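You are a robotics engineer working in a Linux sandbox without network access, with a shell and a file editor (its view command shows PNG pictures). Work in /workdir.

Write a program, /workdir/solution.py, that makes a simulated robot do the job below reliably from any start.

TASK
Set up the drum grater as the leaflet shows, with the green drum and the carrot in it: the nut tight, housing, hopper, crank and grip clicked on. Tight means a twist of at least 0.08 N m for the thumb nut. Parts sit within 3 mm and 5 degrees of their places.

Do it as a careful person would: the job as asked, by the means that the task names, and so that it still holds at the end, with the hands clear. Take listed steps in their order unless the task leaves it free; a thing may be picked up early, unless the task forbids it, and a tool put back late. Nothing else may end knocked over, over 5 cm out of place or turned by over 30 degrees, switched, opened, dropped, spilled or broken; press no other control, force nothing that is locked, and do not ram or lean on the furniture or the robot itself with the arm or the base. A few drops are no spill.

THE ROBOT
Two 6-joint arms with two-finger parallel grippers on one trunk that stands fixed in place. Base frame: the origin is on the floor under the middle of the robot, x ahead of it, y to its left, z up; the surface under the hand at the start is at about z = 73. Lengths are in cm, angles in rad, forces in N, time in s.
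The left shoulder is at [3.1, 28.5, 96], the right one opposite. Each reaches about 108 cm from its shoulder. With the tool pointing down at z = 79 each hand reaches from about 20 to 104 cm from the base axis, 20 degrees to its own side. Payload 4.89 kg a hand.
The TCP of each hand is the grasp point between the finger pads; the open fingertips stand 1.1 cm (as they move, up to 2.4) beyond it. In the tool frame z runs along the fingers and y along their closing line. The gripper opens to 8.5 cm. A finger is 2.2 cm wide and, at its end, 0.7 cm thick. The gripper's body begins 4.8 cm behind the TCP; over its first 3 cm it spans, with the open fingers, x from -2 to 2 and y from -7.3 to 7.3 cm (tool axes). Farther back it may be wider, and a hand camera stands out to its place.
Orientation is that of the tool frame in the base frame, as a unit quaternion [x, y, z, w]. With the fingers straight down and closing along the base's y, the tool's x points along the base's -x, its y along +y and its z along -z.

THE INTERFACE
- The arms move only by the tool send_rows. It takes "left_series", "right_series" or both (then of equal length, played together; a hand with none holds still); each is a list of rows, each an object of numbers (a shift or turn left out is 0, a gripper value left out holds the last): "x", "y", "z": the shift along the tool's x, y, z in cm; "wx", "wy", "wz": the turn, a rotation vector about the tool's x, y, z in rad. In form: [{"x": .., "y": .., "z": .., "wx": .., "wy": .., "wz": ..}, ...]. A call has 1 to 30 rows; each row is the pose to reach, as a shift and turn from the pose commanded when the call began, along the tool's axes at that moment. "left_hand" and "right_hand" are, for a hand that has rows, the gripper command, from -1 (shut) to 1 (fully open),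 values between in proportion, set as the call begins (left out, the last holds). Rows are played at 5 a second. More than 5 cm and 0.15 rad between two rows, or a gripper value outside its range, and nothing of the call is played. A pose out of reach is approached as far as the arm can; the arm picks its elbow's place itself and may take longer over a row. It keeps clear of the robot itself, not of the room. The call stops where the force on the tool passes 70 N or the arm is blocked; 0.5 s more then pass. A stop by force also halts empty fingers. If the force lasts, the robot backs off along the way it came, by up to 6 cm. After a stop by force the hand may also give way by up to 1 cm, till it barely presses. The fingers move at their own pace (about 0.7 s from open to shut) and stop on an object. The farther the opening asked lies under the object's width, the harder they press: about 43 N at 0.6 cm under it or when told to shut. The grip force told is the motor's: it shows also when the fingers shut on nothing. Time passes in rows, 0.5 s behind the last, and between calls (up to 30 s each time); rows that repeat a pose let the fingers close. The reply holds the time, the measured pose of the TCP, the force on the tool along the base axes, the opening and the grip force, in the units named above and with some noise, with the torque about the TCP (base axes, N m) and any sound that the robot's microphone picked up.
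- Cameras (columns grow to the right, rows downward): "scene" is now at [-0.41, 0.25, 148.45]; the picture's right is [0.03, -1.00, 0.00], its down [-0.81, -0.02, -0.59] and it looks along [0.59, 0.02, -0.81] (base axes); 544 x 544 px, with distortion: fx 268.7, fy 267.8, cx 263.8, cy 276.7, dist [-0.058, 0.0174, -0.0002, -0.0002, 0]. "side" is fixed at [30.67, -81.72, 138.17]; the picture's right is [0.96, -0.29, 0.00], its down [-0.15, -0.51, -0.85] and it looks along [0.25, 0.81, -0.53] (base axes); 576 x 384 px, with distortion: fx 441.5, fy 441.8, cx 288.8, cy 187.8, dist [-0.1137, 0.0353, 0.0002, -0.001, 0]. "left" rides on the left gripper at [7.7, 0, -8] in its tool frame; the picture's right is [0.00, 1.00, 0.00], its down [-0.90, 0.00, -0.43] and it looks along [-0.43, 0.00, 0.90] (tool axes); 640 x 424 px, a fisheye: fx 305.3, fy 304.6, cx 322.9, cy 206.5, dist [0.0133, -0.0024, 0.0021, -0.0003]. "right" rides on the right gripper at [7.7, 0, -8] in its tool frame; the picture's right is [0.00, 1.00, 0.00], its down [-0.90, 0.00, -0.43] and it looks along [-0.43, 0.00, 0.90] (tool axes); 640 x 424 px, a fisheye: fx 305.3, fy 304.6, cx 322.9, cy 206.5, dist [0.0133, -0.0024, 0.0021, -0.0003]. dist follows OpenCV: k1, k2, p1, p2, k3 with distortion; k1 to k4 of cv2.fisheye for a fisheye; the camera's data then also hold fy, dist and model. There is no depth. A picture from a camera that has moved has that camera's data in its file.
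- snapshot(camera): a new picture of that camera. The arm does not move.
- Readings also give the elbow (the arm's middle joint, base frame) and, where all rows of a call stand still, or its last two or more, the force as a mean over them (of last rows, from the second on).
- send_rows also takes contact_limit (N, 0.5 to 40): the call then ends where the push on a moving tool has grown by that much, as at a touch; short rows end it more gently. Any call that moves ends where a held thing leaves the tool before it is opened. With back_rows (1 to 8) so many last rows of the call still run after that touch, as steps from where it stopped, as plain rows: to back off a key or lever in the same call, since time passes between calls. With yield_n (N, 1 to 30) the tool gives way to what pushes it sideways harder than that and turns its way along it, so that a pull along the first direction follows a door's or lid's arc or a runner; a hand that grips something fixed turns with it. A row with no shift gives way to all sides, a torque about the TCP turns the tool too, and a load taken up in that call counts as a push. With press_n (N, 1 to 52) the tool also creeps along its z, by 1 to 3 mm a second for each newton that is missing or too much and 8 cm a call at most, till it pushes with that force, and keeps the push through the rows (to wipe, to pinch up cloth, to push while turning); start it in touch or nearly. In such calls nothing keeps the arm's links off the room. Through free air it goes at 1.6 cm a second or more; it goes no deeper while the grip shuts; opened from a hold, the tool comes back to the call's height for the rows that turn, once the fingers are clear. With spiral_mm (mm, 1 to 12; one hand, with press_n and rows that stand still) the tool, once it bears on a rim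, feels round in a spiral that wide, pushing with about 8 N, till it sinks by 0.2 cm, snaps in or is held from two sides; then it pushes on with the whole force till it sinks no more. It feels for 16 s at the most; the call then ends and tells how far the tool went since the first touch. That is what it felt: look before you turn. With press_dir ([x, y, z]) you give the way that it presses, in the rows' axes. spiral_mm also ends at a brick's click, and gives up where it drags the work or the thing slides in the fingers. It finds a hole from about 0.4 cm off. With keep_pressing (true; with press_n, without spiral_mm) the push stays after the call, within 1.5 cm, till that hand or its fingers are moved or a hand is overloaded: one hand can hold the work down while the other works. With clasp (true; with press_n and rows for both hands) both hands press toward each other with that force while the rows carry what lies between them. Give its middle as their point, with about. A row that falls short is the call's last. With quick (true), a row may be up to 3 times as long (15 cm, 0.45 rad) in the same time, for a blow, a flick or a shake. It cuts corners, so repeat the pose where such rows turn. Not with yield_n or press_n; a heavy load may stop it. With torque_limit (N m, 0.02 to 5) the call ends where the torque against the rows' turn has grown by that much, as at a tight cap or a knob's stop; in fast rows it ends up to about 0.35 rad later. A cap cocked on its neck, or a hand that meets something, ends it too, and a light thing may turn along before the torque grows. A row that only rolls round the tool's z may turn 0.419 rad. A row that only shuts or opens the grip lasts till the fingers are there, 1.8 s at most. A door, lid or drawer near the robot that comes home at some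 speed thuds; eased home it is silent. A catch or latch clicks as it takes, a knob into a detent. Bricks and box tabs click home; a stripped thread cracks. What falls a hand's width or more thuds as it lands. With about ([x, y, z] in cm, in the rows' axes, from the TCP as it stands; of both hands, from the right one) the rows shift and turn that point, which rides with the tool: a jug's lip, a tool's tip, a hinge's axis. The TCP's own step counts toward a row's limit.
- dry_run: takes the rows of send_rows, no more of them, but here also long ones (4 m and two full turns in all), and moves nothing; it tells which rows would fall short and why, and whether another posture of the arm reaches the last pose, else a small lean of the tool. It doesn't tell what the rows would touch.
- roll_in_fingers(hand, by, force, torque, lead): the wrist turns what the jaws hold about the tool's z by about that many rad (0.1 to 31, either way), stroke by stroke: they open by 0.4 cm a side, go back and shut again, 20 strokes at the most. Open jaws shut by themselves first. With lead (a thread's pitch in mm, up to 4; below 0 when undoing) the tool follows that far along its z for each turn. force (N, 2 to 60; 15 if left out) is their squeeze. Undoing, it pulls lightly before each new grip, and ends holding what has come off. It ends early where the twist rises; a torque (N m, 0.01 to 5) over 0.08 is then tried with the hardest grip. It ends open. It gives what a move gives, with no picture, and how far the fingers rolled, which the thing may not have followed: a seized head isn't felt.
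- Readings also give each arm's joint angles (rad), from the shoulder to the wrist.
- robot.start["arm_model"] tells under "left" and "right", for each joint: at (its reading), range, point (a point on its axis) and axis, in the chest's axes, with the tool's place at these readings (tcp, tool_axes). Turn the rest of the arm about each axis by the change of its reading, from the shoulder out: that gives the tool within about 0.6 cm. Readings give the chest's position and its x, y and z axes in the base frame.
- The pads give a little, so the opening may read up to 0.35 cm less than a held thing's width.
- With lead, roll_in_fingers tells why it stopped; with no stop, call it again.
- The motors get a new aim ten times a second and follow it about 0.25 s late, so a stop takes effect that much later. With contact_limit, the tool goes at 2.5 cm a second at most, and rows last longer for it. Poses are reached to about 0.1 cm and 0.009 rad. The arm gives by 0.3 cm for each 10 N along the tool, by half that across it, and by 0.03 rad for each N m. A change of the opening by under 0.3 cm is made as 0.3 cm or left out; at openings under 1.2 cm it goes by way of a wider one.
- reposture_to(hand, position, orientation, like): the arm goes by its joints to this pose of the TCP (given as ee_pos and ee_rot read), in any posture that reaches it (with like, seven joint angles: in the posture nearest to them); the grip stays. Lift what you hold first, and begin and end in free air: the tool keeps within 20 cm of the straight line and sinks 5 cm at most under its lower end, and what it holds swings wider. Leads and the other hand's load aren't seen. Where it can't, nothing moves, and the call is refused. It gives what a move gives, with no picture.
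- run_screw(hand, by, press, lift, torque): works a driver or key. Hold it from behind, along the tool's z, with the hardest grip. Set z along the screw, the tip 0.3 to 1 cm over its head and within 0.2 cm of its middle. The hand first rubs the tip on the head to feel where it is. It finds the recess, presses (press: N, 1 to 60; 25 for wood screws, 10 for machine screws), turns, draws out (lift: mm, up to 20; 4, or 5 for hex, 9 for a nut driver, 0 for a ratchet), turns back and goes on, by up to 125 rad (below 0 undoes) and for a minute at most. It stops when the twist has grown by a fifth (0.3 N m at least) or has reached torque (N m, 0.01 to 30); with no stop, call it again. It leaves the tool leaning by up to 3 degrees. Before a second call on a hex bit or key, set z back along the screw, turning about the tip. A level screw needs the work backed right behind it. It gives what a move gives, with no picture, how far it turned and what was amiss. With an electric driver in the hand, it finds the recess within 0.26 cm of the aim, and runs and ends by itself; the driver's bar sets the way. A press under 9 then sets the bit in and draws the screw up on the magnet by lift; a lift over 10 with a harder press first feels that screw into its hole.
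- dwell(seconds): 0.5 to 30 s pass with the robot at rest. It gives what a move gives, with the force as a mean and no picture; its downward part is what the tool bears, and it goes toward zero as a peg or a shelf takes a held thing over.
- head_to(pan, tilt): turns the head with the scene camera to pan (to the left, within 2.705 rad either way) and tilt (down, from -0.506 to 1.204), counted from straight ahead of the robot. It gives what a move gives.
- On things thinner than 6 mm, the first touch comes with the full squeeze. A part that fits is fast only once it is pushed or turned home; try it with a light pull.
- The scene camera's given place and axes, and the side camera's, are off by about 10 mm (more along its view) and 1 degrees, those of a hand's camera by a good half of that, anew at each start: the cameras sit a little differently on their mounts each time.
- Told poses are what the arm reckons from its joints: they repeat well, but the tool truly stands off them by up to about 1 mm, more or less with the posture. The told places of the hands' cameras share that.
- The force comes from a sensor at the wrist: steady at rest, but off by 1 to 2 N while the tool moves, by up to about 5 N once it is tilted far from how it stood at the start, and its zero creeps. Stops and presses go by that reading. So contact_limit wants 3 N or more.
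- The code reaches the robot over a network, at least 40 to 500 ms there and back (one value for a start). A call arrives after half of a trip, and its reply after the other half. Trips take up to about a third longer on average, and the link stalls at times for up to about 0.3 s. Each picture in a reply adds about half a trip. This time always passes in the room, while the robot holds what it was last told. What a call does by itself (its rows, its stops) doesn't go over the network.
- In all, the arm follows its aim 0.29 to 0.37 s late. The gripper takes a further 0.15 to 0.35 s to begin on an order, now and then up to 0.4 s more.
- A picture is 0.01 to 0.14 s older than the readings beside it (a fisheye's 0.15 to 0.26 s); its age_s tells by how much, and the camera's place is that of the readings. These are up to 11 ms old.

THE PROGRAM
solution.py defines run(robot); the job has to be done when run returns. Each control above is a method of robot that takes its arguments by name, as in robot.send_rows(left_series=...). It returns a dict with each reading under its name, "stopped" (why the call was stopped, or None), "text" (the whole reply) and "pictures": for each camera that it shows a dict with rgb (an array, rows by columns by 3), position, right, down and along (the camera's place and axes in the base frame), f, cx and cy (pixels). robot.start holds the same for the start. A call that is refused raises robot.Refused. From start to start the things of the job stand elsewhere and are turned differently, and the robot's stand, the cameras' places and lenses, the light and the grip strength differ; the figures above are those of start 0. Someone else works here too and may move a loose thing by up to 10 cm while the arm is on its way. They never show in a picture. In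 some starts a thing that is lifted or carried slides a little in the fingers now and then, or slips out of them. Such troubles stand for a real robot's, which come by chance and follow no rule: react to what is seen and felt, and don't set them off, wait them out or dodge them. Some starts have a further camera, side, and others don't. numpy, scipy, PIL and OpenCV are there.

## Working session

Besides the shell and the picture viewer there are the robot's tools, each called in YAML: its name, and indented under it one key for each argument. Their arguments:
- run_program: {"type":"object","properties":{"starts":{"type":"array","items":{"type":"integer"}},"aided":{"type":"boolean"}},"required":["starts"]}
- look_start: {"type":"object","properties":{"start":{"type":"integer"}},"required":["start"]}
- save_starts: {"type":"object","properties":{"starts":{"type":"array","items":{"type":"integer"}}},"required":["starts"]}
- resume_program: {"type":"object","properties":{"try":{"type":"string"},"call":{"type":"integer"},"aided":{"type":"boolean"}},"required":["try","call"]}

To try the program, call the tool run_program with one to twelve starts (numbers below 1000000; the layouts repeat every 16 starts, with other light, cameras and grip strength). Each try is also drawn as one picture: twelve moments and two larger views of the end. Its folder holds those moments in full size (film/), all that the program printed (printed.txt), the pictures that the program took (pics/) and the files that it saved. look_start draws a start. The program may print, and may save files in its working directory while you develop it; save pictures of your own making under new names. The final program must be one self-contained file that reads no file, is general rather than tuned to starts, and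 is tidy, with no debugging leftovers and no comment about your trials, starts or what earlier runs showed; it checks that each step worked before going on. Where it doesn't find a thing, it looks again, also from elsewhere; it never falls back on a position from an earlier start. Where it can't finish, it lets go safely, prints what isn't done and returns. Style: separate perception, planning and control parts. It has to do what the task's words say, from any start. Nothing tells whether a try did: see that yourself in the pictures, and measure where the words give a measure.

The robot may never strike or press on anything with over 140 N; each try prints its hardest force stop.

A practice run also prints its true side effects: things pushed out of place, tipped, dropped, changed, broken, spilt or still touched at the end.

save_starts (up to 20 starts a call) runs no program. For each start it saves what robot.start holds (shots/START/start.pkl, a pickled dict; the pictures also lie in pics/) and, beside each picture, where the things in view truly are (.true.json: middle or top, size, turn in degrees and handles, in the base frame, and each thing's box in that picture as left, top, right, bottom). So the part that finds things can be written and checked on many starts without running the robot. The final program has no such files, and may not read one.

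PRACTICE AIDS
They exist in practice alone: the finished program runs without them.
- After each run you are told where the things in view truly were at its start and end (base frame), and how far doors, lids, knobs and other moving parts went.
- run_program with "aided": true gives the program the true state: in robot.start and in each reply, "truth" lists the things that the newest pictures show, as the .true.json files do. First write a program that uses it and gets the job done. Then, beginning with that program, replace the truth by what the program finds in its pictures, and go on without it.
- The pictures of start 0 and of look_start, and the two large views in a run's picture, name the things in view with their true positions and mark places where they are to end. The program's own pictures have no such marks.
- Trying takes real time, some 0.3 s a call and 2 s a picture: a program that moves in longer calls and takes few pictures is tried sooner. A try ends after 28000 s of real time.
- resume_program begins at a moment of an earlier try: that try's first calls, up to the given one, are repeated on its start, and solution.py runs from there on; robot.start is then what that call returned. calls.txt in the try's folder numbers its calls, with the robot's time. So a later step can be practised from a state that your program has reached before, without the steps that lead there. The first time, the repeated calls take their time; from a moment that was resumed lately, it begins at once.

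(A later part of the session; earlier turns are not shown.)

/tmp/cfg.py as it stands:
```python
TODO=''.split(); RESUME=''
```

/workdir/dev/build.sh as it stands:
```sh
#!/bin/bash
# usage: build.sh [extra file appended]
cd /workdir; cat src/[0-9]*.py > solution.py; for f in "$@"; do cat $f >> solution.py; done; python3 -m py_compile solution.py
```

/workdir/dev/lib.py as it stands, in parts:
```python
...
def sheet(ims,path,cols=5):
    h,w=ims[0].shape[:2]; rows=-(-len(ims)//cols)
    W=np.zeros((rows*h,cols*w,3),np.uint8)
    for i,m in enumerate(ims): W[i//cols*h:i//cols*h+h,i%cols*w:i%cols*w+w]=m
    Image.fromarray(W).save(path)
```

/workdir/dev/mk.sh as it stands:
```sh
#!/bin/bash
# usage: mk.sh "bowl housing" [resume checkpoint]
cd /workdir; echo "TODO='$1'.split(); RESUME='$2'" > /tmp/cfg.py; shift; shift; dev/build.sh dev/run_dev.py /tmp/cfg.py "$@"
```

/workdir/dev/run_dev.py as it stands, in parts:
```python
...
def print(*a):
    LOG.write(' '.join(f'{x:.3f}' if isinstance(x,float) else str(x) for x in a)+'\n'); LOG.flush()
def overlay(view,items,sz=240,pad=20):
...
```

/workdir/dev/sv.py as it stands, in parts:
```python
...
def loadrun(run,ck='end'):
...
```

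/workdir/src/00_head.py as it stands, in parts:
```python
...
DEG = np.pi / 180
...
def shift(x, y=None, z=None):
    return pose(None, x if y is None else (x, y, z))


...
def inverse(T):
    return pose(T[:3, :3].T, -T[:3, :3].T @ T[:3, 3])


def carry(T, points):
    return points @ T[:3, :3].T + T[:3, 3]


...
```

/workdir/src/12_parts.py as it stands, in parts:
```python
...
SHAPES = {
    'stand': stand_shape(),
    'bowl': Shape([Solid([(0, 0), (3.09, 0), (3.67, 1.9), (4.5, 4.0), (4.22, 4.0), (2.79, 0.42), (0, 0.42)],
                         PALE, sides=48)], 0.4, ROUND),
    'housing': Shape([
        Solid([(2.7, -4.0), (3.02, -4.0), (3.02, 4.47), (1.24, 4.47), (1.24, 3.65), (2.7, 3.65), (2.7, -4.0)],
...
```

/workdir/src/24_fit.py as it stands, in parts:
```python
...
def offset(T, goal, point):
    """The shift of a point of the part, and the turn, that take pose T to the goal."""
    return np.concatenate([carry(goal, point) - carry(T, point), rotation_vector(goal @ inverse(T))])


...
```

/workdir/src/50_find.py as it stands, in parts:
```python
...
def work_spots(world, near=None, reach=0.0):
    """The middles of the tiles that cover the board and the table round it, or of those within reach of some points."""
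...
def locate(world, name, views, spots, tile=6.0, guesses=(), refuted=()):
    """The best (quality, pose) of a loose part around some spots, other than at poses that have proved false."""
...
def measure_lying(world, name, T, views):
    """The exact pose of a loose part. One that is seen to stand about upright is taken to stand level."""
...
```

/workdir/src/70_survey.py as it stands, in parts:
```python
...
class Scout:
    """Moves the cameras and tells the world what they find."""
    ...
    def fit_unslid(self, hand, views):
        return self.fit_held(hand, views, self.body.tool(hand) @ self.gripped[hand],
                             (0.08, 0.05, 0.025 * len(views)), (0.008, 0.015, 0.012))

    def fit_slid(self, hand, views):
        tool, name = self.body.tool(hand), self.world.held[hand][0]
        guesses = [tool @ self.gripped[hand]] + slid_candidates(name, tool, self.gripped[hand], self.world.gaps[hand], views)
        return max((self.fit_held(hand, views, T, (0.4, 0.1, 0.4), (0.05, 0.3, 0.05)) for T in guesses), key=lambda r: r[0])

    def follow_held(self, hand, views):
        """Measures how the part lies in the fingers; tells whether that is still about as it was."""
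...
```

```bash
cd /workdir && sed -n 1,80p src/20_view.py; ls runs | tail -8; ls runs/019_start54; sed -n '/== housing/,/== drum/p' runs/019_start54/log.txt | cut -c1-170 | grep -v "^  #.* [lr][0-9]*  F" | head -70
```

```text
# ---------------------------------------------------------------- perception

MOUNT = pose(axes([-0.4295, 0, 0.9031], Y), [7.695, 0, -7.93])   # a hand's camera in its tool frame


class Mount:
    """Where a camera truly sits, relative to the place that is told for it."""

    def __init__(self):
        self.error = np.eye(4)


class View:
    """One picture, with the geometry of its camera."""

    def __init__(self, picture, mount, gap=None):
        self.rgb = np.asarray(picture['rgb'], np.uint8)
        self.told = pose(axes(picture['along'], np.asarray(picture['right'], float)), picture['position'])
        self.mount = mount
        self.focal = np.array([picture['f'], picture.get('fy', picture['f'])], float)
        self.middle = np.array([picture['cx'], picture['cy']], float)
        self.dist = np.concatenate([np.ravel(picture.get('dist', [])), np.zeros(5)])
        self.fisheye = picture.get('model') == 'fisheye'
        self.smooth = cv2.GaussianBlur(self.rgb.astype(np.float32), (0, 0), 0.7)
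        self.usable = np.zeros(self.rgb.shape[:2], np.uint8)
        self.usable[3:-3, 3:-3] = 1
        self.white = np.ones(3, np.float32) * np.percentile(self.smooth.mean(axis=2), 75)
        self._edge_maps, self._colour_maps = {}, None
        if gap is not None:
            self._mask_gripper(gap)

    def _mask_gripper(self, gap):
        rows, columns = np.indices(self.usable.shape)
        covered = (np.hypot(columns - self.middle[0], rows - self.middle[1]) > 1.06 * self.focal[0]).astype(np.uint8)
        lattice = np.array(list(itertools.product((-1, 0, 1), repeat=3)), float)
        to_camera = inverse(MOUNT @ self.mount.error)
        for T, size in gripper_boxes(gap)[:9]:
            outline = cv2.convexHull(np.round(self.pixels(carry(to_camera @ T, lattice * size))).astype(np.int32))
            cv2.fillConvexPoly(covered, outline, 1)
        self.usable[cv2.dilate(covered, np.ones((5, 5), np.uint8)) > 0] = 0

    @property
    def camera(self):
        return self.told @ self.mount.error

    @property
    def tool(self):
        return self.told @ inverse(MOUNT)

    def pixels(self, local):
        """Where points given in the camera's frame show; those behind it fall far outside."""
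        k = self.dist
        depth = np.maximum(local[..., 2:], 1e-3)
        flat = local[..., :2] / depth
        r2 = np.minimum(np.sum(flat * flat, axis=-1, keepdims=True), 1e6 if self.fisheye else 3.0)
        if self.fisheye:
            r = np.sqrt(r2) + 1e-9
            a = np.arctan(r)
            a2 = a * a
            flat = flat * (a / r * (1 + a2 * (k[0] + a2 * (k[1] + a2 * (k[2] + a2 * k[3])))))
        else:
            flat = flat * (1 + r2 * (k[0] + r2 * (k[1] + r2 * k[4])))
        return flat * self.focal + self.middle

    def project(self, points):
        return self.pixels(carry(inverse(self.camera), points))

    def shows(self, pixels):
        height, width = self.usable.shape
        columns = np.clip(np.round(pixels[..., 0]), 0, width - 1).astype(int)
        rows = np.clip(np.round(pixels[..., 1]), 0, height - 1).astype(int)
        return self.usable[rows, columns] > 0

    def steps(self, pixels, normals, reach):
        """How strongly the colour changes along each normal, in half-pixel steps."""
        offsets = np.arange(-reach - 0.5, reach + 0.75, 0.5)
        along = normals[:, ::-1] * [1, -1]
        lines = pixels[:, None] + offsets[None, :, None] * normals[:, None]
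015_start21
016_start22
016_start37
017_start38
017_start53
018_start53
019_start16
019_start54
calls.txt
ck_bowl.pkl
ck_bush.pkl
ck_carrot.pkl
ck_crank.pkl
ck_drum.pkl
ck_grip.pkl
ck_hopper.pkl
ck_housing.pkl
ck_nut.pkl
ck_pusher.pkl
film
film.png
log.txt
ov0.png
ov1.png
ov2.png
ov3.png
pics
printed.txt
raw.pkl
solution.py
== housing after call 61 real 187 cpu 37
  #64 pic right
  #66 pic right
 examine housing im11 q 0.77 moved [-0.02 -0.04 -0.01] [ 0.1 -0.  -0. ] at [ -2.46 -10.75   3.03]
  #67 t154  r9 right_hand=0.45 F [ 0.2 -0.4  0.1] M [0.03 0.04 0.  ] gap 6.260 P [ -0.21 -15.83   8.05]   
  #68 pic right
 confirm housing im13 q 0.68 moved [ 0.   -0.    0.02] [0.1 0.1 0. ] at [ -2.45 -10.75   3.05]
  #70 t158  r10 contact_limit=8 F [-0.2  0.   0.4] M [-0.01 -0.02  0.01] gap 6.260 P [  0.09 -16.48   3.13]   
  #71 t160  r2 right_hand=-1.0 F [ 0.1 -0.3  0.5] M [ 0.07 -0.07  0.01] gap 4.010 P [  0.1  -16.47   3.15]   
  #72 t162  r9 contact_limit=7 F [-0.2 -0.3 -3.2] M [-0.1  -0.05 -0.01] gap 4.010 P [  0.09 -16.48   7.1 ]   
  #73 pic right
 held housing im14 q 0.74 moved [ 0.29 -0.42  1.31] [14.3  7.  -0.9] at [ -2.09 -11.26   8.71]
 picked housing right tilt 105 w 3.960 open 6.160
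  #75 t174  l26 left_hand=0.31 F [-0.  -2.5  0.5] M [0.11 0.06 0.31] gap 5.510 P [-10.   -11.16  25.02]   
  #76 pic right
  #77 pic left
 held housing im15 q 0.23 moved [-0.04  0.05  0.02] [-1.   0.4  0.5] at [  1.35 -14.69  22.02]
  #79 t178  l10 contact_limit=8 F [ 0.  -1.8 -1.5] M [0.07 0.1  0.25] gap 5.580 P [ -8.72 -11.74  24.61]  stopped in row 4 (left hand): TOUCH 
  #80 t179  l2 left_hand=0.31 F [-0.4 -2.  -2.1] M [0.05 0.11 0.27] gap 5.580 P [ -8.75 -11.71  24.65]   
housing: the fingers missed the housing
  #85 t193  l15 left_hand=0.31 F [ 0.3 -2.1  0.6] M [0.08 0.08 0.24] gap 5.510 P [-10.01 -11.19  24.97]   
  #86 pic right
  #87 pic left
 held housing im17 q 0.31 moved [-0.06  0.02  0.03] [ 0.  -0.2  0.1] at [  1.41 -14.66  21.98]
  #89 t197  l10 contact_limit=8 F [ 0.3 -2.3 -0.3] M [0.07 0.03 0.28] gap 5.580 P [ -8.67 -11.73  24.54]  stopped in row 4 (left hand): TOUCH 
  #90 t198  l2 left_hand=0.31 F [-0.1 -2.  -1.8] M [0.06 0.08 0.24] gap 5.580 P [ -8.69 -11.73  24.61]   
housing: the fingers missed the housing
  #96 pic right
 held housing im19 q 0.66 moved [-0.06 -0.07  0.03] [-0.1  0.1  0. ] at [-24.29   2.91   7.09]
  #97 t216  r8 contact_limit=6 F [ 0.6  0.2 -2.4] M [ 0.03 -0.02  0.01] gap 4.010 P [-20.16   7.07   7.05]  stopped in row 3 (right hand): TOUCH 
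  #98 t217  r2 right_hand=0.45 F [ 0.4 -0.1 -0.2] M [0.01 0.04 0.02] gap 6.150 P [-20.13   7.08   7.04]   
  #101 pic right
  #103 pic right
 stand stand im20 q 0.72 moved [ 0.07 -0.   -0.04] [ 0. -0.  0.] at [ 0.03  0.   -0.01]
  #106 pic left
  #108 pic left
 examine housing im21 q 0.74 moved [ 1.41  1.39 -3.97] [-0.7  0.5  1.4] at [-22.84   4.28   3.05]
  #110 t252  r28 right_hand=0.45 F [ 0.3 -0.   0. ] M [0.   0.03 0.01] gap 6.150 P [-18.85   8.59   8.07]   
  #112 pic right
 confirm housing im23 q 0.70 moved [ 0.01  0.01 -0.  ] [0.1 0.1 0. ] at [-22.83   4.29   3.05]
  #114 t257  r10 contact_limit=8 F [-0.  -0.2  0. ] M [ 0.02 -0.01  0.01] gap 6.150 P [-18.53   8.76   3.12]   
  #115 t260  r2 right_hand=-1.0 F [-0.  -1.2  0.4] M [-0.07 -0.02  0.05] gap 4.010 P [-18.52   8.75   3.12]   
  #116 t262  r9 contact_limit=7 F [ 0.4 -0.7 -2.7] M [ 0.18 -0.05  0.  ] gap 4.010 P [-18.58   8.85   7.14]   
  #117 pic right
 held housing im24 q 0.70 moved [0.53 0.42 0.94] [-9.6 10.7  0.6] at [-22.26   4.85   8.37]
 picked housing right tilt 105 w 3.960 open 6.160
  #120 t278  l24 left_hand=0.31 F [-0.6 -2.8 -0.3] M [ 0.09 -0.04  0.3 ] gap 5.510 P [-8.26 -9.21 25.37]   
  #121 pic right
  #122 pic left
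 held housing im25 q 0.42 moved [ 0.01  0.24 -1.04] [ 1.7 12.   3.1] at [  1.01 -14.1   20.5 ]
housing: the housing has slid in the fingers
  #126 t292  l17 left_hand=0.31 F [-0.1 -1.1  0.7] M [0.18 0.02 0.06] gap 5.510 P [ -7.04 -11.7   29.06]   
  #127 pic right
  #128 pic left
 held housing im27 q 0.75 moved [-0.15  0.03 -0.25] [ 0.9  2.7 -1.7] at [ -1.7  -14.18  18.13]
  #130 t297  l10 contact_limit=8 F [-0.1 -1.1  1. ] M [0.2  0.03 0.06] gap 5.510 P [ -5.13 -13.19  24.51]   
  #131 t300  l2 left_hand=-1.0 F [ 0.4 -1.4  1.7] M [0.18 0.19 0.07] gap 4.010 P [ -5.12 -13.19  24.54]   
  #132 t301  r2 right_hand=0.17 F [-0.4  2.  -0.1] M [-0.01 -0.11  0.2 ] gap 4.930 P [ -4.   -13.97  24.01]   
  #134 pic left
  #135 pic right
 held housing im29 q 0.63 moved [-0.06  0.08 -0.02] [ 0.4 -0.1  0.1] at [ -1.7  -14.13  18.05]
 HANDED OVER by right
  #138 pic left
 held housing im31 q 0.74 moved [-0.03  0.1   0.  ] [0.2 0.1 0.1] at [-0.54  0.05 19.14]
 stand stand im32 q 0.00 moved [-0.01  0.01  0.  ] [ 0.  0. -0.] at [ 0.02  0.01 -0.01]
  #140 pic left
 held housing im33 q 0.73 moved [-0.01 -0.02  0.01] [-0. -0. -0.] at [-0.45  0.08 16.16]
 stand stand im34 q 0.16 moved [-0.01  0.02  0.  ] [ 0. -0. -0.] at [ 0.01  0.03 -0.01]
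  #143 t320  l2 contact_limit=5 F [ 0.6 -0.2 -1.9] M [ 0.03  0.13 -0.03] gap 4.010 P [-0.68 -0.04 21.68]   
  #144 t325  l22 contact_limit=5 F [ 0.5 -0.3 -1.1] M [0.07 0.1  0.  ] gap 4.010 P [-0.72  0.   19.62]  stopped in row 21 (left hand): TOUCH 
```

```bash
cd /workdir && sed -n '/== pusher/,$p' runs/019_start54/log.txt | cut -c1-170 | grep -v "^  #.* [lr][0-9]*  F" | head -40
cat > dev/t12.py <<'E'
exec(open('/workdir/dev/sv.py').read())
class B:
    def __init__(s,w): s.world=w
    def tool(s,h): return s.world.tools[h]
def case(run,ck,name,hand,pre,lift,sets,gap):
    w,V=loadrun(run,ck); sc=Scout(B(w))
    T=measure_lying(w,name,locate(w,name,[V[n] for n in pre],[w.poses[name][:2,3]],8.0,[w.poses[name]])[1] if name!='housing' or pre[0]<100 else locate(w,name,[V[n] for n in pre],work_spots(w,[carry(w.board,np.array([-22.8,4.3,0]))],5))[1],[V[n] for n in pre])
    w.poses.pop(name)
    sc.gripped[hand]=inverse(V[sets[0][0]].tool)@shift(0,0,lift)@T; sc.usual_fit[hand]=0.65; w.gaps[hand]=gap
    ims=[]
    for S in sets:
        w.tools[hand]=V[S[0]].tool; w.held[hand]=name,sc.gripped[hand]; vs=[V[n] for n in S]
        t=time.time(); u=sc.fit_unslid(hand,vs); t1=time.time(); s=sc.fit_slid(hand,vs); t2=time.time()
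        d=offset(sc.gripped[hand],inverse(w.tools[hand])@s[1],carry(inverse(sc.gripped[hand]),Z*1.5))
        print(name,S,'unslid %.2f slid %.2f'%(u[0],s[0]),d[:3].round(2),(d[3:]/DEG).round(1),'t %.1f %.1f'%(t1-t,t2-t1),sc.follow_held(hand,vs))
        ims+=[overlay(v,[(SHAPES[name],s[1])],300) for v in vs]
    return ims
ims=case('019_start54','housing','housing','right',[64,66,68],3.95,[[73],[76],[76,77],[86,87]],4.01)
ims+=case('019_start54','housing','housing','right',[106,108,112],4.0,[[117],[121,122],[127,128]],4.01)
sheet(ims,'/tmp/a.png',6)
E
export OPENBLAS_NUM_THREADS=1; python3 dev/t12.py
```

```text
== pusher after call 429 real 2475 cpu 104
  #431 pic right
  #433 pic right
 examine pusher im121 q 0.61 moved [ 0.02  0.02 -0.02] [-0.2 -0.1  0. ] at [-14.97  13.21   0.09]
  #434 t981  r4 right_hand=0.27 F [ 0.1  0.9 -0.5] M [-0.15  0.05  0.09] gap 5.440 P [-13.28  13.3   12.02]   
  #435 pic right
 confirm pusher im123 q 0.69 moved [-0.   -0.    0.01] [0. 0. 0.] at [-14.97  13.21   0.11]
  #437 t985  r9 contact_limit=8 F [ 0.6  1.1 -0.6] M [-0.17  0.12  0.09] gap 5.440 P [-14.56  13.18   7.21]   
  #438 t987  r2 right_hand=-1.0 F [ 0.9  1.2 -0.4] M [-0.18  0.15  0.09] gap 3.200 P [-14.56  13.19   7.22]   
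  #439 t989  r9 contact_limit=7 F [ 0.3  1.4 -1.9] M [-0.2   0.1   0.08] gap 2.580 P [-14.55  13.18  11.19]   
  #440 pic right
 held pusher im124 q 0.39 moved [-0.05  0.    0.44] [ 0.8 -4.3 -0.4] at [-14.67  13.16   4.53]
 picked pusher right tilt 15 w 3.180 open 5.380
pusher: the pusher cannot reach its seat as it is held
pusher: the pusher cannot reach its seat as it is held
  #444 pic right
 held pusher im125 q 0.38 moved [-0.06  0.02 -0.04] [-6.   9.  -1.3] at [-24.03   3.91   4.09]
  #445 t1001  r8 contact_limit=6 F [ 0.3 -0.2  0.5] M [-0.01  0.07  0.03] gap 2.580 P [-23.89   3.72   9.44]  stopped in row 5 (right hand): TOUCH 
  #446 t1003  r2 right_hand=0.27 F [ 0.4 -0.  -0.4] M [-0.01  0.05  0.03] gap 5.370 P [-23.88   3.72   9.44]   
  #449 pic right
  #451 pic right
 stand stand im126 q 0.62 moved [ 0.01 -0.01 -0.09] [-0.  -0.  -0.1] at [0.1  0.01 0.02]
  #453 pic right
  #455 pic right
 examine pusher im126 q 0.71 moved [ 0.52  0.15 -2.69] [ 3.5 -5.9 -7.9] at [-22.83   4.45   0.12]
  #456 t1025  r7 right_hand=0.27 F [ 0.9  0.4 -0.7] M [-0.1   0.16  0.05] gap 5.370 P [-22.9    4.48  12.23]   
  #457 pic right
 confirm pusher im128 q 0.65 moved [-0.02  0.01 -0.  ] [-0.   0.   0.7] at [-22.84   4.46   0.12]
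  #459 t1029  r10 contact_limit=8 F [ 0.6  0.5 -0.3] M [-0.09  0.1   0.05] gap 5.370 P [-22.81   4.46   7.24]   
Traceback (most recent call last):
  File "solution.py", line 2752, in run
    if not TODO: _run(proxy)
                 ~~~~^^^^^^^
  File "solution.py", line 2644, in run
    job.step(name)
    ~~~~~~~~^^^^^^
  File "solution.py", line 2740, in step
    CUR['base']=SEATS[name].base; checkpoint(name,self.body.robot,self.body); _step(self,name)
                                                                              ~~~~~^^^^^^^^^^^
  File "solution.py", line 2597, in step
housing [73] unslid 0.08 slid 0.58 [-0.07 -0.    1.89] [-0.1  4.6 -0.1] t 0.0 0.4 False
housing [76] unslid 0.14 slid 0.63 [-0.06  0.01  1.89] [-0.3  4.8  0. ] t 0.0 0.4 False
housing [76, 77] unslid 0.12 slid 0.63 [ 0.05 -0.05  1.79] [-0.3  5.2 -0.7] t 0.1 0.6 False
housing [86, 87] unslid 0.24 slid 0.70 [-0.01  0.02  1.82] [-0.3  5.1  0.2] t 0.1 0.6 False
housing [117] unslid 0.47 slid 0.53 [ 0.06 -0.06 -0.07] [-0.3 -0.2 -0.1] t 0.0 0.4 True
housing [121, 122] unslid 0.49 slid 0.56 [ 0.07 -0.13  0.08] [ 0.1  0.7 -1.2] t 0.1 0.6 True
housing [127, 128] unslid 0.77 slid 0.79 [-0.02 -0.09  0.08] [-0.1  0.6  0.7] t 0.1 0.5 True
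```

View /tmp/a.png

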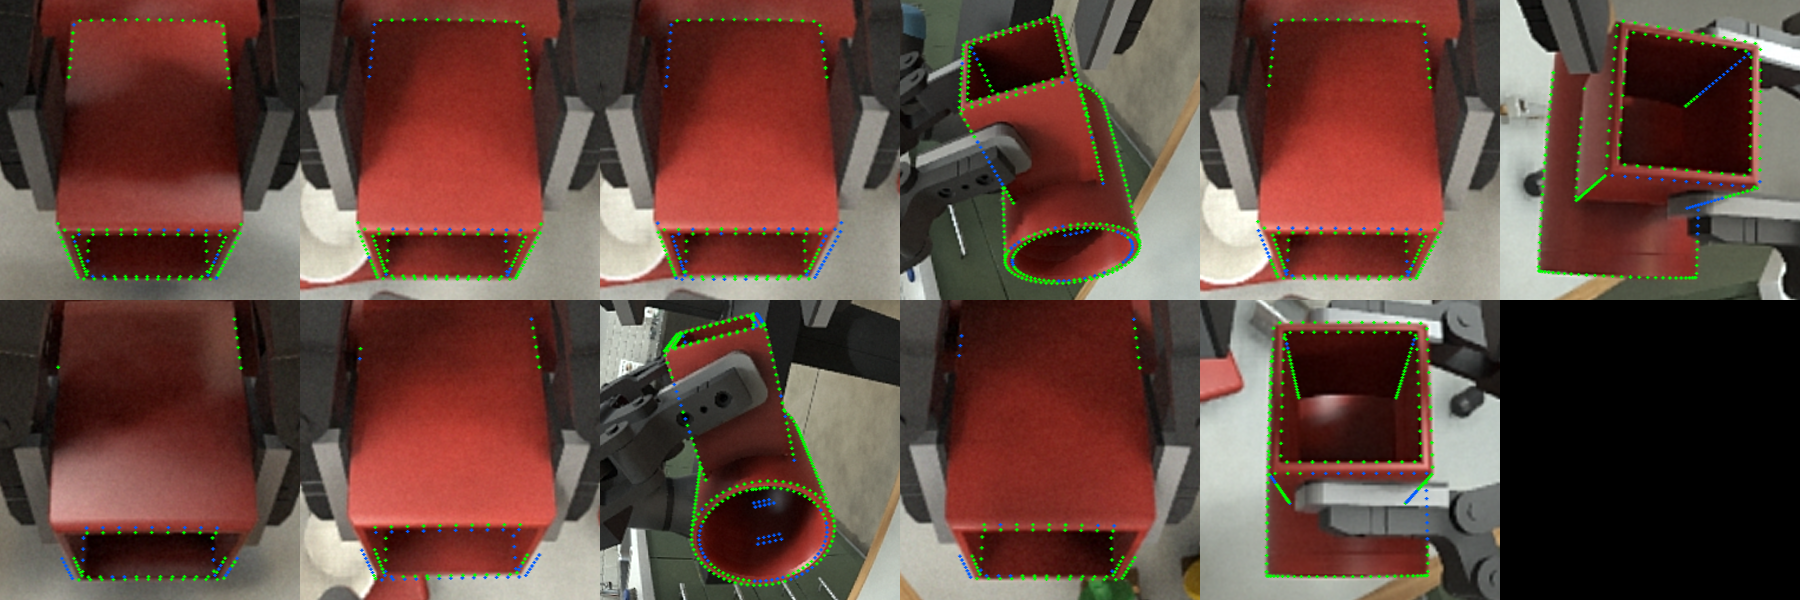

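```bash
cd /workdir && sed -i 's/^ims=case.*/ims=case("019_start54","pusher","pusher","right",[431,433,435],3.97,[[440],[444]],2.58)/; /^ims+=case/d' dev/t12.py && export OPENBLAS_NUM_THREADS=1; python3 dev/t12.py; cat dev/t7.py | head -40; timeout 400 python3 dev/t7.py 0 2>&1 | tail -15
```

```text
pusher [440] unslid 0.22 slid 0.69 [0.84 0.02 1.89] [ 1.4 -1.   2.6] t 0.0 0.2 False
pusher [444] unslid 0.24 slid 0.69 [0.82 0.02 1.91] [ 1.4 -0.6  2.7] t 0.0 0.2 False
exec(open('/workdir/dev/sv.py').read())
def desc(p):
    if p[1] is None: return 'NONE'
    h=p[1]; to=p[2] if isinstance(p[2],str) else 'down(up%s)'%np.round(p[2].part[2,:3],1)
    return f'c{p[0]:.1f} {h.hand[0]}{h.grasp.tilt}w{h.grasp.width:.1f}>{to}'
def full(w,n):
    """follows a plan to the seat"""
    out=[]; T=w.poses[n]; st=w.steadying; t=time.time(); h=None
    for k in range(4):
        p=plan_transfer(w,n)
        if p[0]>9 and w.steadying:
            w.steadying=False; p=plan_transfer(w,n); out.append('(free)')
        out.append(desc(p))
        if p[1] is None: break
        if p[2]=='seat': h=p[1]; break
        if p[2]=='other hand':
            c,show,h=plan_handover(w,n,p[1].hand,p[1].grasp); out.append(f'{h.hand[0]}{h.grasp.tilt}w{h.grasp.width:.1f} o{h.opening:.1f} c{c:.1f} ang{angle_between(show.tool[:3,2],h.tool[:3,2])/DEG:.0f}'); break
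        w.poses[n]=p[2].part
    w.steadying=st
    if h: h=seat_site(Space(w,h.hand,[n],making_way=True),n,[h.grasp]).best()
    if h and n=='nut': out.append(str(np.round(free_turn(Space(w,'right',['nut']),shift(-SEATS[n].way(w))@h.tool,SEATS[n].way(w),SEATS[n].home(w)[:3,3],h.opening),1)))
    w.poses[n]=T
    return ' '.join(out)+f' {time.time()-t:.0f}s',h
def staged(s,upto=None,quiet=False):
    w,mounts,views=loadcal(s); w.poses=pickle.load(open(f'dev/inv{s}.pkl','rb'))
    w.poses['pot']=w.stand@shift(48,29,-1.2)
    for h in HANDS: w.joints[h]=w.arms[h].solve(PARKED[h])[0]; w.tools[h]=PARKED[h]
    out=[]
    for n in SEATS:
        if n=='hopper': w.steadying=False
        if n==upto: return w
        if n=='drum' or not quiet:
            d,h=full(w,n); out.append(f'{n} {d}')
        if n=='drum':
            w.steadying=True; w.tools['left']=h.tool; w.joints['left']=w.arms['left'].solve(h.tool)[0]; w.gaps['left']=5.7
        w.poses[n]=SEATS[n].home(w); w.fitted.append(n)
    print(s,' | '.join(out),flush=True)
if __name__=='__main__':
    for s in map(int,sys.argv[1:]): staged(s)
0 bowl c0.3 l0w0.4>seat 0s | housing c5.1 r120w4.0>other hand l30w4.0 o5.6 c0.6 ang116 3s | drum c0.8 l0w5.8>seat 2s | bush c2.5 r60w3.2>seat 2s | crank c1.4 r30w2.0>seat 1s | nut c4.2 r15w2.8>seat [-2.2  0.7] 4s | grip c1.8 r60w2.1>seat 1s | hopper c0.1 l15w5.8>seat 0s | carrot c7.5 l180w2.9>other hand r30w2.9 o4.5 c3.0 ang150 15s | pusher c4.8 l90w3.2>other hand r0w3.2 o4.8 c0.8 ang90 3s
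```

View /tmp/a.png

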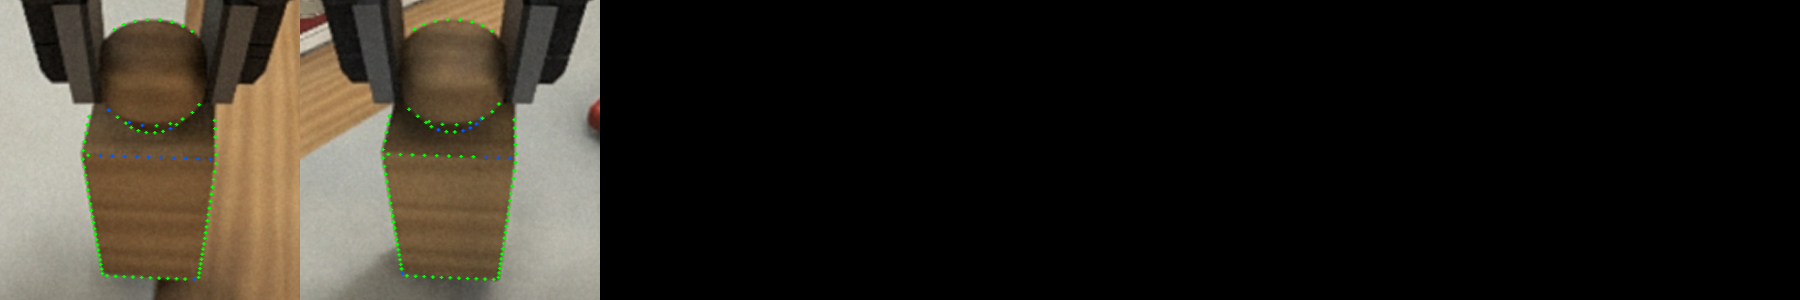

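```bash
cd /workdir && dev/mk.sh ""
```

```text
(no output)
```

run_program:
  starts: [32,23]

```text
start 32: the program ran to its end; ended at 1012 s after 454 calls; force stops 0; side effects: none; picture: runs/020_start32/film.png
truly, at the start (base frame, cm): catch bowl middle [50.6, 2.4, 76.2], turned -76.0 degrees; green grating drum middle [59.9, 29.6, 78.2], turned 115.0 degrees; white bush middle [43.0, 13.4, 74.3], turned -90.0 degrees; carrot piece middle [78.4, 16.6, 76.0], turned 140.0 degrees; wooden pusher middle [85.4, 26.5, 74.6], turned -107.0 degrees; grater housing middle [74.1, -22.9, 77.0], turned 135.0 degrees; grater crank middle [61.9, -28.1, 76.4], turned -90.0 degrees; thumb nut middle [53.7, 16.4, 75.1], turned 59.0 degrees; black crank grip middle [75.2, -36.8, 75.3], turned 151.0 degrees; grater hopper middle [54.4, -32.5, 76.0], turned -125.0 degrees; yellow grating drum middle [50.4, 29.6, 78.2], turned 168.0 degrees; grater stand middle [66.4, 2.5, 78.6], turned -90.0 degrees; grey parts board middle [61.9, 3.0, 74.9], turned -90.0 degrees; grater leaflet middle [100.0, 18.4, 86.3], turned -90.0 degrees; stock pot lid middle [95.4, -50.0, 94.4], turned -78.0 degrees
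truly, at the end (base frame, cm): catch bowl middle [66.5, 5.5, 77.8], turned -96.0 degrees; green grating drum middle [66.4, -2.8, 86.3], turned 141.0 degrees; white bush middle [66.4, -6.1, 86.3], turned 0.0 degrees; carrot piece middle [66.4, -1.6, 90.7], turned 125.0 degrees; wooden pusher middle [66.3, -1.6, 96.7], turned -179.0 degrees; grater housing middle [66.4, -1.8, 88.0], turned -90.0 degrees; grater crank middle [66.5, -8.4, 83.2], turned 0.0 degrees; thumb nut middle [66.4, -9.1, 86.3], turned 0.0 degrees; black crank grip middle [66.6, -9.6, 79.9], turned 180.0 degrees; grater hopper middle [66.4, -1.6, 95.3], turned -90.0 degrees; yellow grating drum middle [50.4, 29.6, 78.2], turned 172.0 degrees
real 3001 cpu 94

start 23: the program ran to its end; ended at 1195 s after 550 calls; force stops 0; side effects: none; picture: runs/020_start23/film.png
truly, at the start (base frame, cm): catch bowl middle [66.0, 14.7, 76.2], turned 113.0 degrees; green grating drum middle [54.9, 24.6, 78.2], turned 104.0 degrees; white bush middle [59.0, -42.2, 75.0], turned -18.0 degrees; carrot piece middle [52.2, 0.8, 76.0], turned 64.0 degrees; wooden pusher middle [69.2, 33.7, 78.4], turned 157.0 degrees; grater housing middle [60.3, -21.3, 77.0], turned 150.0 degrees; grater crank middle [56.9, -33.1, 76.4], turned -90.0 degrees; thumb nut middle [70.0, -8.1, 75.1], turned -117.0 degrees; black crank grip middle [41.7, 2.0, 75.3], turned -91.0 degrees; grater hopper middle [41.9, -36.0, 76.0], turned -91.0 degrees; yellow grating drum middle [45.4, 24.6, 78.2], turned 166.0 degrees; stock pot lid middle [90.4, -55.0, 94.4], turned -78.0 degrees; grater stand middle [61.4, -2.5, 78.6], turned -90.0 degrees; stock pot middle [90.4, -55.0, 82.6], turned -78.0 degrees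; grey parts board middle [56.9, -2.0, 74.9], turned -90.0 degrees
truly, at the end (base frame, cm): catch bowl middle [61.4, 0.4, 77.8], turned 105.0 degrees; green grating drum middle [61.3, -7.8, 86.3], turned 174.0 degrees; white bush middle [61.3, -11.2, 86.3], turned 95.0 degrees; carrot piece middle [61.6, -6.8, 90.7], turned 85.0 degrees; wooden pusher middle [61.5, -6.6, 96.7], turned 89.0 degrees; grater housing middle [61.3, -6.9, 88.0], turned -91.0 degrees; grater crank middle [61.3, -13.4, 83.2], turned 171.0 degrees; thumb nut middle [61.3, -14.2, 86.3], turned 0.0 degrees; black crank grip middle [61.2, -14.6, 79.9], turned -3.0 degrees; grater hopper middle [61.3, -6.7, 95.3], turned -91.0 degrees; yellow grating drum middle [45.4, 24.6, 78.2], turned 171.0 degrees
real 3488 cpu 117
```

```bash
cd /workdir; for r in 020_start32 020_start23; do echo "#### $r"; grep -v "^ " runs/$r/log.txt; grep "SLID\|FOUND\|SEATED\|CLICK\|PRESSED\|SQUEEZED\|SCREWED\|HUNTED\|REVIEW\|HANDED\|pop" runs/$r/log.txt | cut -c1-150; done
```

```text
#### 020_start32
== bowl after call 36 real 154 cpu 28
bowl: the bowl has slid in the fingers
== housing after call 67 real 315 cpu 30
== drum after call 112 real 543 cpu 36
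== bush after call 139 real 700 cpu 40
== crank after call 177 real 955 cpu 49
== nut after call 212 real 1256 cpu 51
== grip after call 293 real 2076 cpu 56
== hopper after call 353 real 2549 cpu 70
== carrot after call 380 real 2653 cpu 72
== pusher after call 409 real 2789 cpu 83
pusher: the pusher has slid in the fingers
The grater is set up.
== end after call 454 real 2997 cpu 90
 SLID bowl im3 q 0.70 moved [0.02 0.04 0.11] [-1.7  0.6  0. ] at [ -4.44 -15.79   4.08]
 FOUND bowl im4 q 0.73 moved [ 0.33 -1.33 13.78] [25.1 -6.9 -0.1] at [ -3.87 -16.26  18.03]
 SEATED bowl True [-0.02  0.11  0.16]
 HANDED OVER by right True
 CLICK housing True snap grip force 38.400 0.100
 SEATED housing True [-0.01  0.05  0.23]
 SEATED drum True [0.12 0.03 0.16]
 SEATED bush True [0.33 0.01 2.87]
 CLICK crank True snap grip force 38.200 39.100
 SEATED crank True [0.   0.04 1.01]
 SCREWED True  short -0.324
 SEATED nut True [0.09 0.01 0.66]
 SQUEEZED True snap
 SEATED grip True [-0.01  0.09  0.73]
 CLICK hopper True snap grip force 0.100 38.500
 SEATED hopper True [0.04 0.02 0.05]
 SEATED carrot True [-0.35  0.19  0.86]
 SLID pusher im117 q 0.52 moved [-0.06 -0.05  0.04] [ 0.1  0.1 -0.4] at [-29.86  14.97   4.34]
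 FOUND pusher im118 q 0.48 moved [ 24.87 -33.98  18.19] [ 0.8 -8.5 17.5] at [ -3.74 -19.24  22.39]
 HANDED OVER by left True
 SEATED pusher True [-0.07  0.05  0.46]
#### 020_start23
== bowl after call 36 real 148 cpu 30
== housing after call 61 real 276 cpu 31
== drum after call 105 real 481 cpu 37
== bush after call 132 real 623 cpu 42
bush: the bush is not home
bush: the bush is not home
== crank after call 214 real 1224 cpu 54
crank: the crank has slid in the fingers
== nut after call 271 real 1652 cpu 60
nut: the nut has slid in the fingers
nut: the nut has slid in the fingers
== grip after call 391 real 2667 cpu 82
grip: the grip has slid in the fingers
== hopper after call 462 real 3103 cpu 91
== carrot after call 489 real 3201 cpu 93
== pusher after call 514 real 3325 cpu 108
pusher: the pusher has slid in the fingers
The grater is set up.
== end after call 550 real 3483 cpu 113
 SEATED bowl True [-0.03  0.05  0.54]
 HANDED OVER by right True
 CLICK housing True snap grip force 29.200 0.100
 SEATED housing True [-0.02  0.02  0.65]
 SEATED drum True [0.18 0.07 0.62]
 SEATED bush False [0.03 0.08 0.74]
 SEATED bush False [-0.04  0.03  0.84]
 SEATED bush True [-0.15  0.12  0.75]
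 SLID crank im61 q 0.66 moved [ 0.29  0.02 -0.18] [ 0.3 -0.1  0.1] at [12.32  0.04 12.02]
 FOUND crank im62 q 0.54 moved [-14.74 -13.72  12.35] [  7.1 -62.8  -0.5] at [ -4.46 -13.84  21.39]
 CLICK crank True snap grip force 27.400 28.900
 SEATED crank True [-0.03  0.11  1.04]
 SLID nut im75 q 0.59 moved [0.05 0.11 0.1 ] [ 1.4 -0.8  0. ] at [1.07 8.75 3.97]
 FOUND nut im76 q 0.88 moved [ -5.22 -22.64  17.4 ] [ 3.1 -4.8 -0.1] at [ -4.14 -13.84  21.35]
 SLID nut im81 q 0.79 moved [ 0.06 -0.05  0.05] [0.  0.7 0.3] at [ 9.17  0.02 12.31]
 FOUND nut im82 q 0.37 moved [-14.36 -13.98   9.88] [  0.5 -79.9  16.6] at [ -4.42 -14.19  21.28]
 SCREWED True  short -0.058
 SEATED nut True [0.01 0.1  0.73]
 SLID grip im102 q 0.88 moved [-0.05 -0.09  0.2 ] [ 0.  -3.6  1.7] at [12.82 -0.46  5.88]
 FOUND grip im103 q 0.62 moved [-19.02 -13.67  16.29] [  0.8 -20.8  -2.3] at [ -6.25 -13.82  21.49]
 SQUEEZED True snap
 SEATED grip True [-0.03  0.15  0.86]
 CLICK hopper True snap grip force 0.100 28.800
 SEATED hopper True [0.04 0.03 0.23]
 SEATED carrot True [-0.2   0.23  1.35]
 SLID pusher im140 q 0.81 moved [-0.01 -0.07 -0.33] [-0.1 -0.7  0.3] at [-0.37 -0.22 27.35]
 FOUND pusher im141 q 0.78 moved [ -3.08 -13.55 -11.21] [ 4.4 -8.2  0.3] at [ -2.94 -13.4   16.18]
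 SEATED pusher True [-0.03  0.15  0.29]
```

View /workdir/runs/020_start32/film.png

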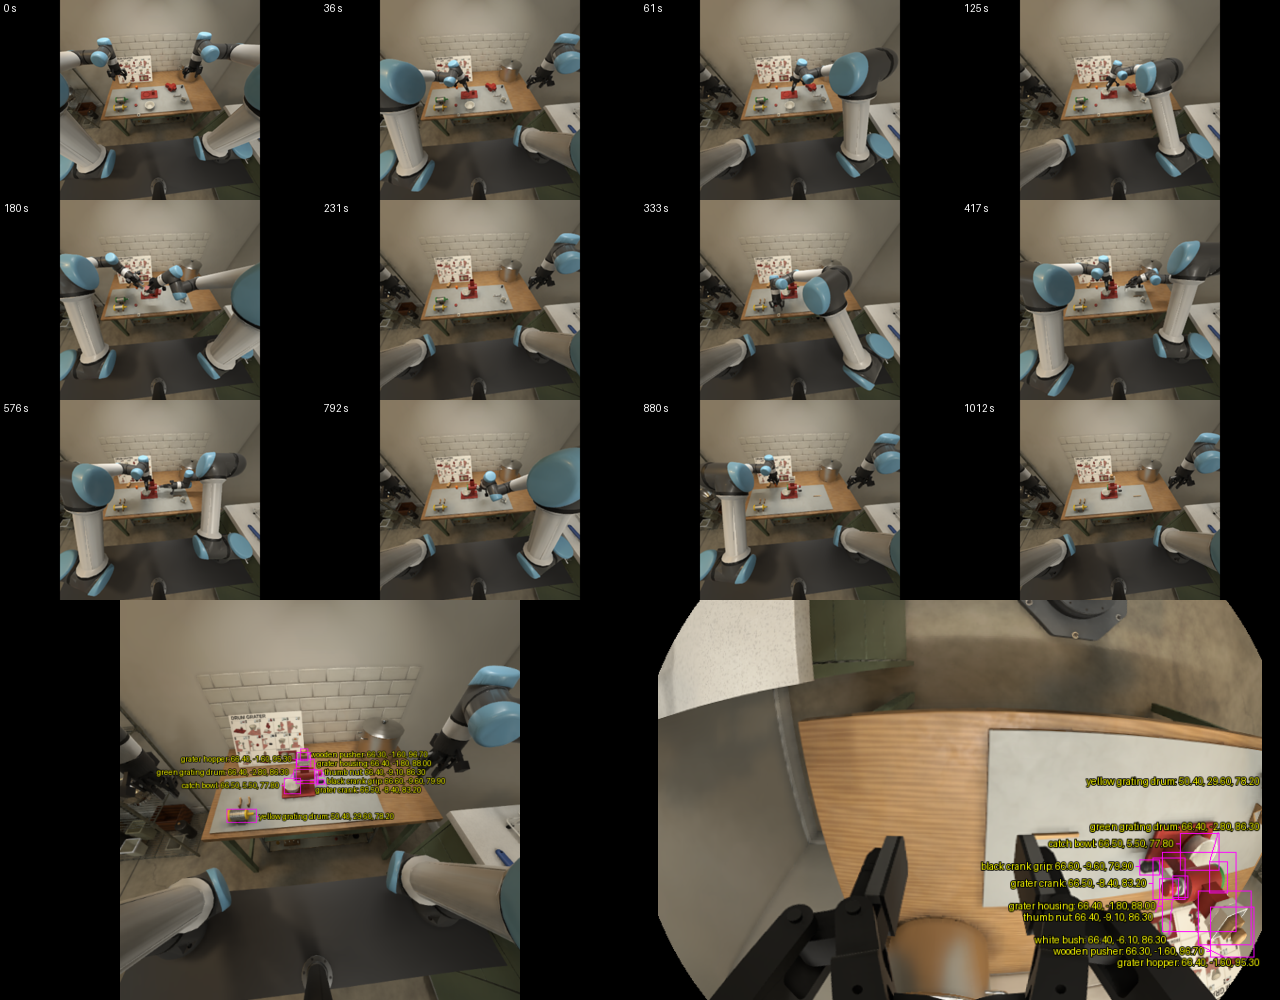

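```bash
cd /workdir && head -c 1500 runs/020_start23/calls.txt; echo; ls runs/020_start23/pics | head -6; ls runs/020_start23/pics | wc -l; cat runs/020_start23/pics/$(ls runs/020_start23/pics | grep json | sed -n 6p) | head -c 900; echo; grep -B3 -A3 "SLID\|FOUND" runs/020_start23/log.txt | grep "fit_slid\|SLID\|FOUND\|held" | cut -c1-140;  grep -B3 -A3 "SLID\|FOUND" runs/020_start32/log.txt | grep "fit_slid\|SLID\|FOUND\|held" | cut -c1-140; grep "seated bush" runs/020_start*/log.txt
```

```text
1 2.6 s send_rows
2 5.2 s send_rows
3 8.0 s send_rows
4 8.1 s snapshot
5 11.0 s send_rows
6 11.1 s snapshot
7 14.8 s send_rows
8 16.8 s send_rows
9 16.9 s snapshot
10 19.2 s send_rows
11 19.3 s snapshot
12 21.4 s send_rows
13 21.5 s snapshot
14 24.0 s send_rows
15 24.1 s snapshot
16 27.0 s send_rows
17 27.1 s snapshot
18 30.0 s send_rows
19 30.2 s snapshot
20 33.2 s send_rows
21 33.3 s snapshot
22 37.5 s send_rows
23 39.6 s send_rows
24 39.7 s snapshot
25 42.0 s send_rows
26 42.0 s snapshot
27 44.1 s send_rows
28 44.2 s snapshot
29 46.7 s send_rows
30 46.8 s snapshot
31 49.7 s send_rows
32 49.8 s snapshot
33 52.7 s send_rows
34 52.8 s snapshot
35 55.8 s send_rows
36 55.8 s snapshot
37 86.2 s send_rows
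38 86.2 s snapshot
39 90.0 s send_rows
40 90.0 s snapshot
41 92.2 s send_rows
42 92.2 s snapshot
43 93.5 s send_rows
44 96.3 s send_rows
45 98.1 s send_rows
46 100.7 s send_rows
47 100.8 s snapshot
48 102.7 s send_rows
49 102.8 s snapshot
50 104.5 s send_rows
51 104.6 s snapshot
52 106.2 s send_rows
53 107.5 s send_rows
54 110.5 s send_rows
55 112.7 s send_rows
56 114.5 s send_rows
57 118.7 s send_rows
58 122.9 s send_rows
59 123.0 s snapshot
60 125.8 s send_rows
61 125.8 s snapshot
62 132.8 s send_rows
63 135.9 s send_rows
64 136.0 s snapshot
65 139.7 s send_rows
66 139.8 s snapshot
67 141.8 s send_rows
68 141.8 s snapshot
69 143.2 s send_rows
70 145.7 s send_rows
71 147.5 s send_rows
72 150.1 s send_rows
73 150.2 s snapshot
74 152.8 s send_rows
75 158.6 s send_rows
76 158.7 s 
000_left.json
000_left.png
000_right.json
000_right.png
000_scene.json
000_scene.png
296
{"position": [48.86, -23.46, 109.52], "right": [-0.7167, 0.6974, 0.0012], "down": [0.6161, 0.6323, 0.4697], "along": [0.3268, 0.3374, -0.8828], "f": 305.3, "cx": 322.9, "cy": 206.5, "fy": 304.6, "dist": [0.0133, -0.0024, 0.0021, -0.0003], "model": "fisheye", "age_s": 0.231}
 fit_slid 1 views unslid 0.54 slid 0.66 by [ 0.29  0.01 -0.2 ] [-0.  0. -1.] gap 2.010
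 SLID crank im61 q 0.66 moved [ 0.29  0.02 -0.18] [ 0.3 -0.1  0.1] at [12.32  0.04 12.02]
 fit_slid 2 views unslid 0.69 slid 0.84 by [ 0.24  0.01 -0.15] [-0. -2. -0.] gap 2.010
 FOUND crank im62 q 0.54 moved [-14.74 -13.72  12.35] [  7.1 -62.8  -0.5] at [ -4.46 -13.84  21.39]
 fit_slid 1 views unslid 0.50 slid 0.59 by [ 0.08 -0.02 -0.13] [ 0.  2. -0.] gap 2.810
 SLID nut im75 q 0.59 moved [0.05 0.11 0.1 ] [ 1.4 -0.8  0. ] at [1.07 8.75 3.97]
 fit_slid 2 views unslid 0.34 slid 0.90 by [ 0.14  0.05 -0.23] [0. 0. 0.] gap 2.810
 FOUND nut im76 q 0.88 moved [ -5.22 -22.64  17.4 ] [ 3.1 -4.8 -0.1] at [ -4.14 -13.84  21.35]
 fit_slid 1 views unslid 0.67 slid 0.79 by [-0.01 -0.08 -0.1 ] [ 0.  1. -0.] gap 2.810
 SLID nut im81 q 0.79 moved [ 0.06 -0.05  0.05] [0.  0.7 0.3] at [ 9.17  0.02 12.31]
 fit_slid 2 views unslid 0.68 slid 0.71 by [ 0.04 -0.06  0.02] [-0.  1.  0.] gap 2.810
 FOUND nut im82 q 0.37 moved [-14.36 -13.98   9.88] [  0.5 -79.9  16.6] at [ -4.42 -14.19  21.28]
 fit_slid 1 views unslid 0.55 slid 0.88 by [ 0.22 -0.06 -0.14] [ 0. -4. -2.] gap 2.280
 SLID grip im102 q 0.88 moved [-0.05 -0.09  0.2 ] [ 0.  -3.6  1.7] at [12.82 -0.46  5.88]
 fit_slid 2 views unslid 0.45 slid 0.68 by [ 0.24 -0.05 -0.17] [ 1. -4. -1.] gap 2.280
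 FOUND grip im103 q 0.62 moved [-19.02 -13.67  16.29] [  0.8 -20.8  -2.3] at [ -6.25 -13.82  21.49]
 fit_slid 1 views unslid 0.48 slid 0.81 by [ 0.04 -0.03  0.33] [ 0. -1. -0.] gap 3.200
 SLID pusher im140 q 0.81 moved [-0.01 -0.07 -0.33] [-0.1 -0.7  0.3] at [-0.37 -0.22 27.35]
 fit_slid 2 views unslid 0.46 slid 0.80 by [ 0.05 -0.    0.71] [ 0.  0. -0.] gap 3.200
 FOUND pusher im141 q 0.78 moved [ -3.08 -13.55 -11.21] [ 4.4 -8.2  0.3] at [ -2.94 -13.4   16.18]
 fit_slid 1 views unslid 0.49 slid 0.70 by [ 0.02 -0.08 -0.01] [-2. -0.  0.] gap 0.350
 SLID bowl im3 q 0.70 moved [0.02 0.04 0.11] [-1.7  0.6  0. ] at [ -4.44 -15.79   4.08]
 fit_slid 2 views unslid 0.52 slid 0.76 by [ 0.02 -0.08 -0.04] [-2.  0.  0.] gap 0.350
 FOUND bowl im4 q 0.73 moved [ 0.33 -1.33 13.78] [25.1 -6.9 -0.1] at [ -3.87 -16.26  18.03]
 fit_slid 1 views unslid 0.44 slid 0.52 by [ 0.06  0.04 -0.05] [-0. -0.  0.] gap 3.200
 SLID pusher im117 q 0.52 moved [-0.06 -0.05  0.04] [ 0.1  0.1 -0.4] at [-29.86  14.97   4.34]
 fit_slid 2 views unslid 0.57 slid 0.59 by [-0.01  0.03  0.01] [-1.  1.  0.] gap 3.200
 FOUND pusher im118 q 0.48 moved [ 24.87 -33.98  18.19] [ 0.8 -8.5 17.5] at [ -3.74 -19.24  22.39]
runs/020_start23/log.txt: seated bush im47 q 0.25 moved [-0.2  -0.05 -0.17] [0.  0.8 0.5] at [ 3.12 -0.04 12.04]
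runs/020_start23/log.txt: seated bush im51 q 0.29 moved [ 0.12 -0.01  0.01] [-0.  -0.7 -0.7] at [ 3.07  0.02 12.07]
runs/020_start23/log.txt: seated bush im55 q 0.37 moved [-0.03  0.04 -0.12] [0.  0.4 1.4] at [ 2.97  0.04 11.97]
runs/020_start32/log.txt: seated bush im50 q 0.81 moved [ 0.05  0.01 -0.05] [0.  2.1 1.3] at [ 3.53 -0.01 12.14]
```

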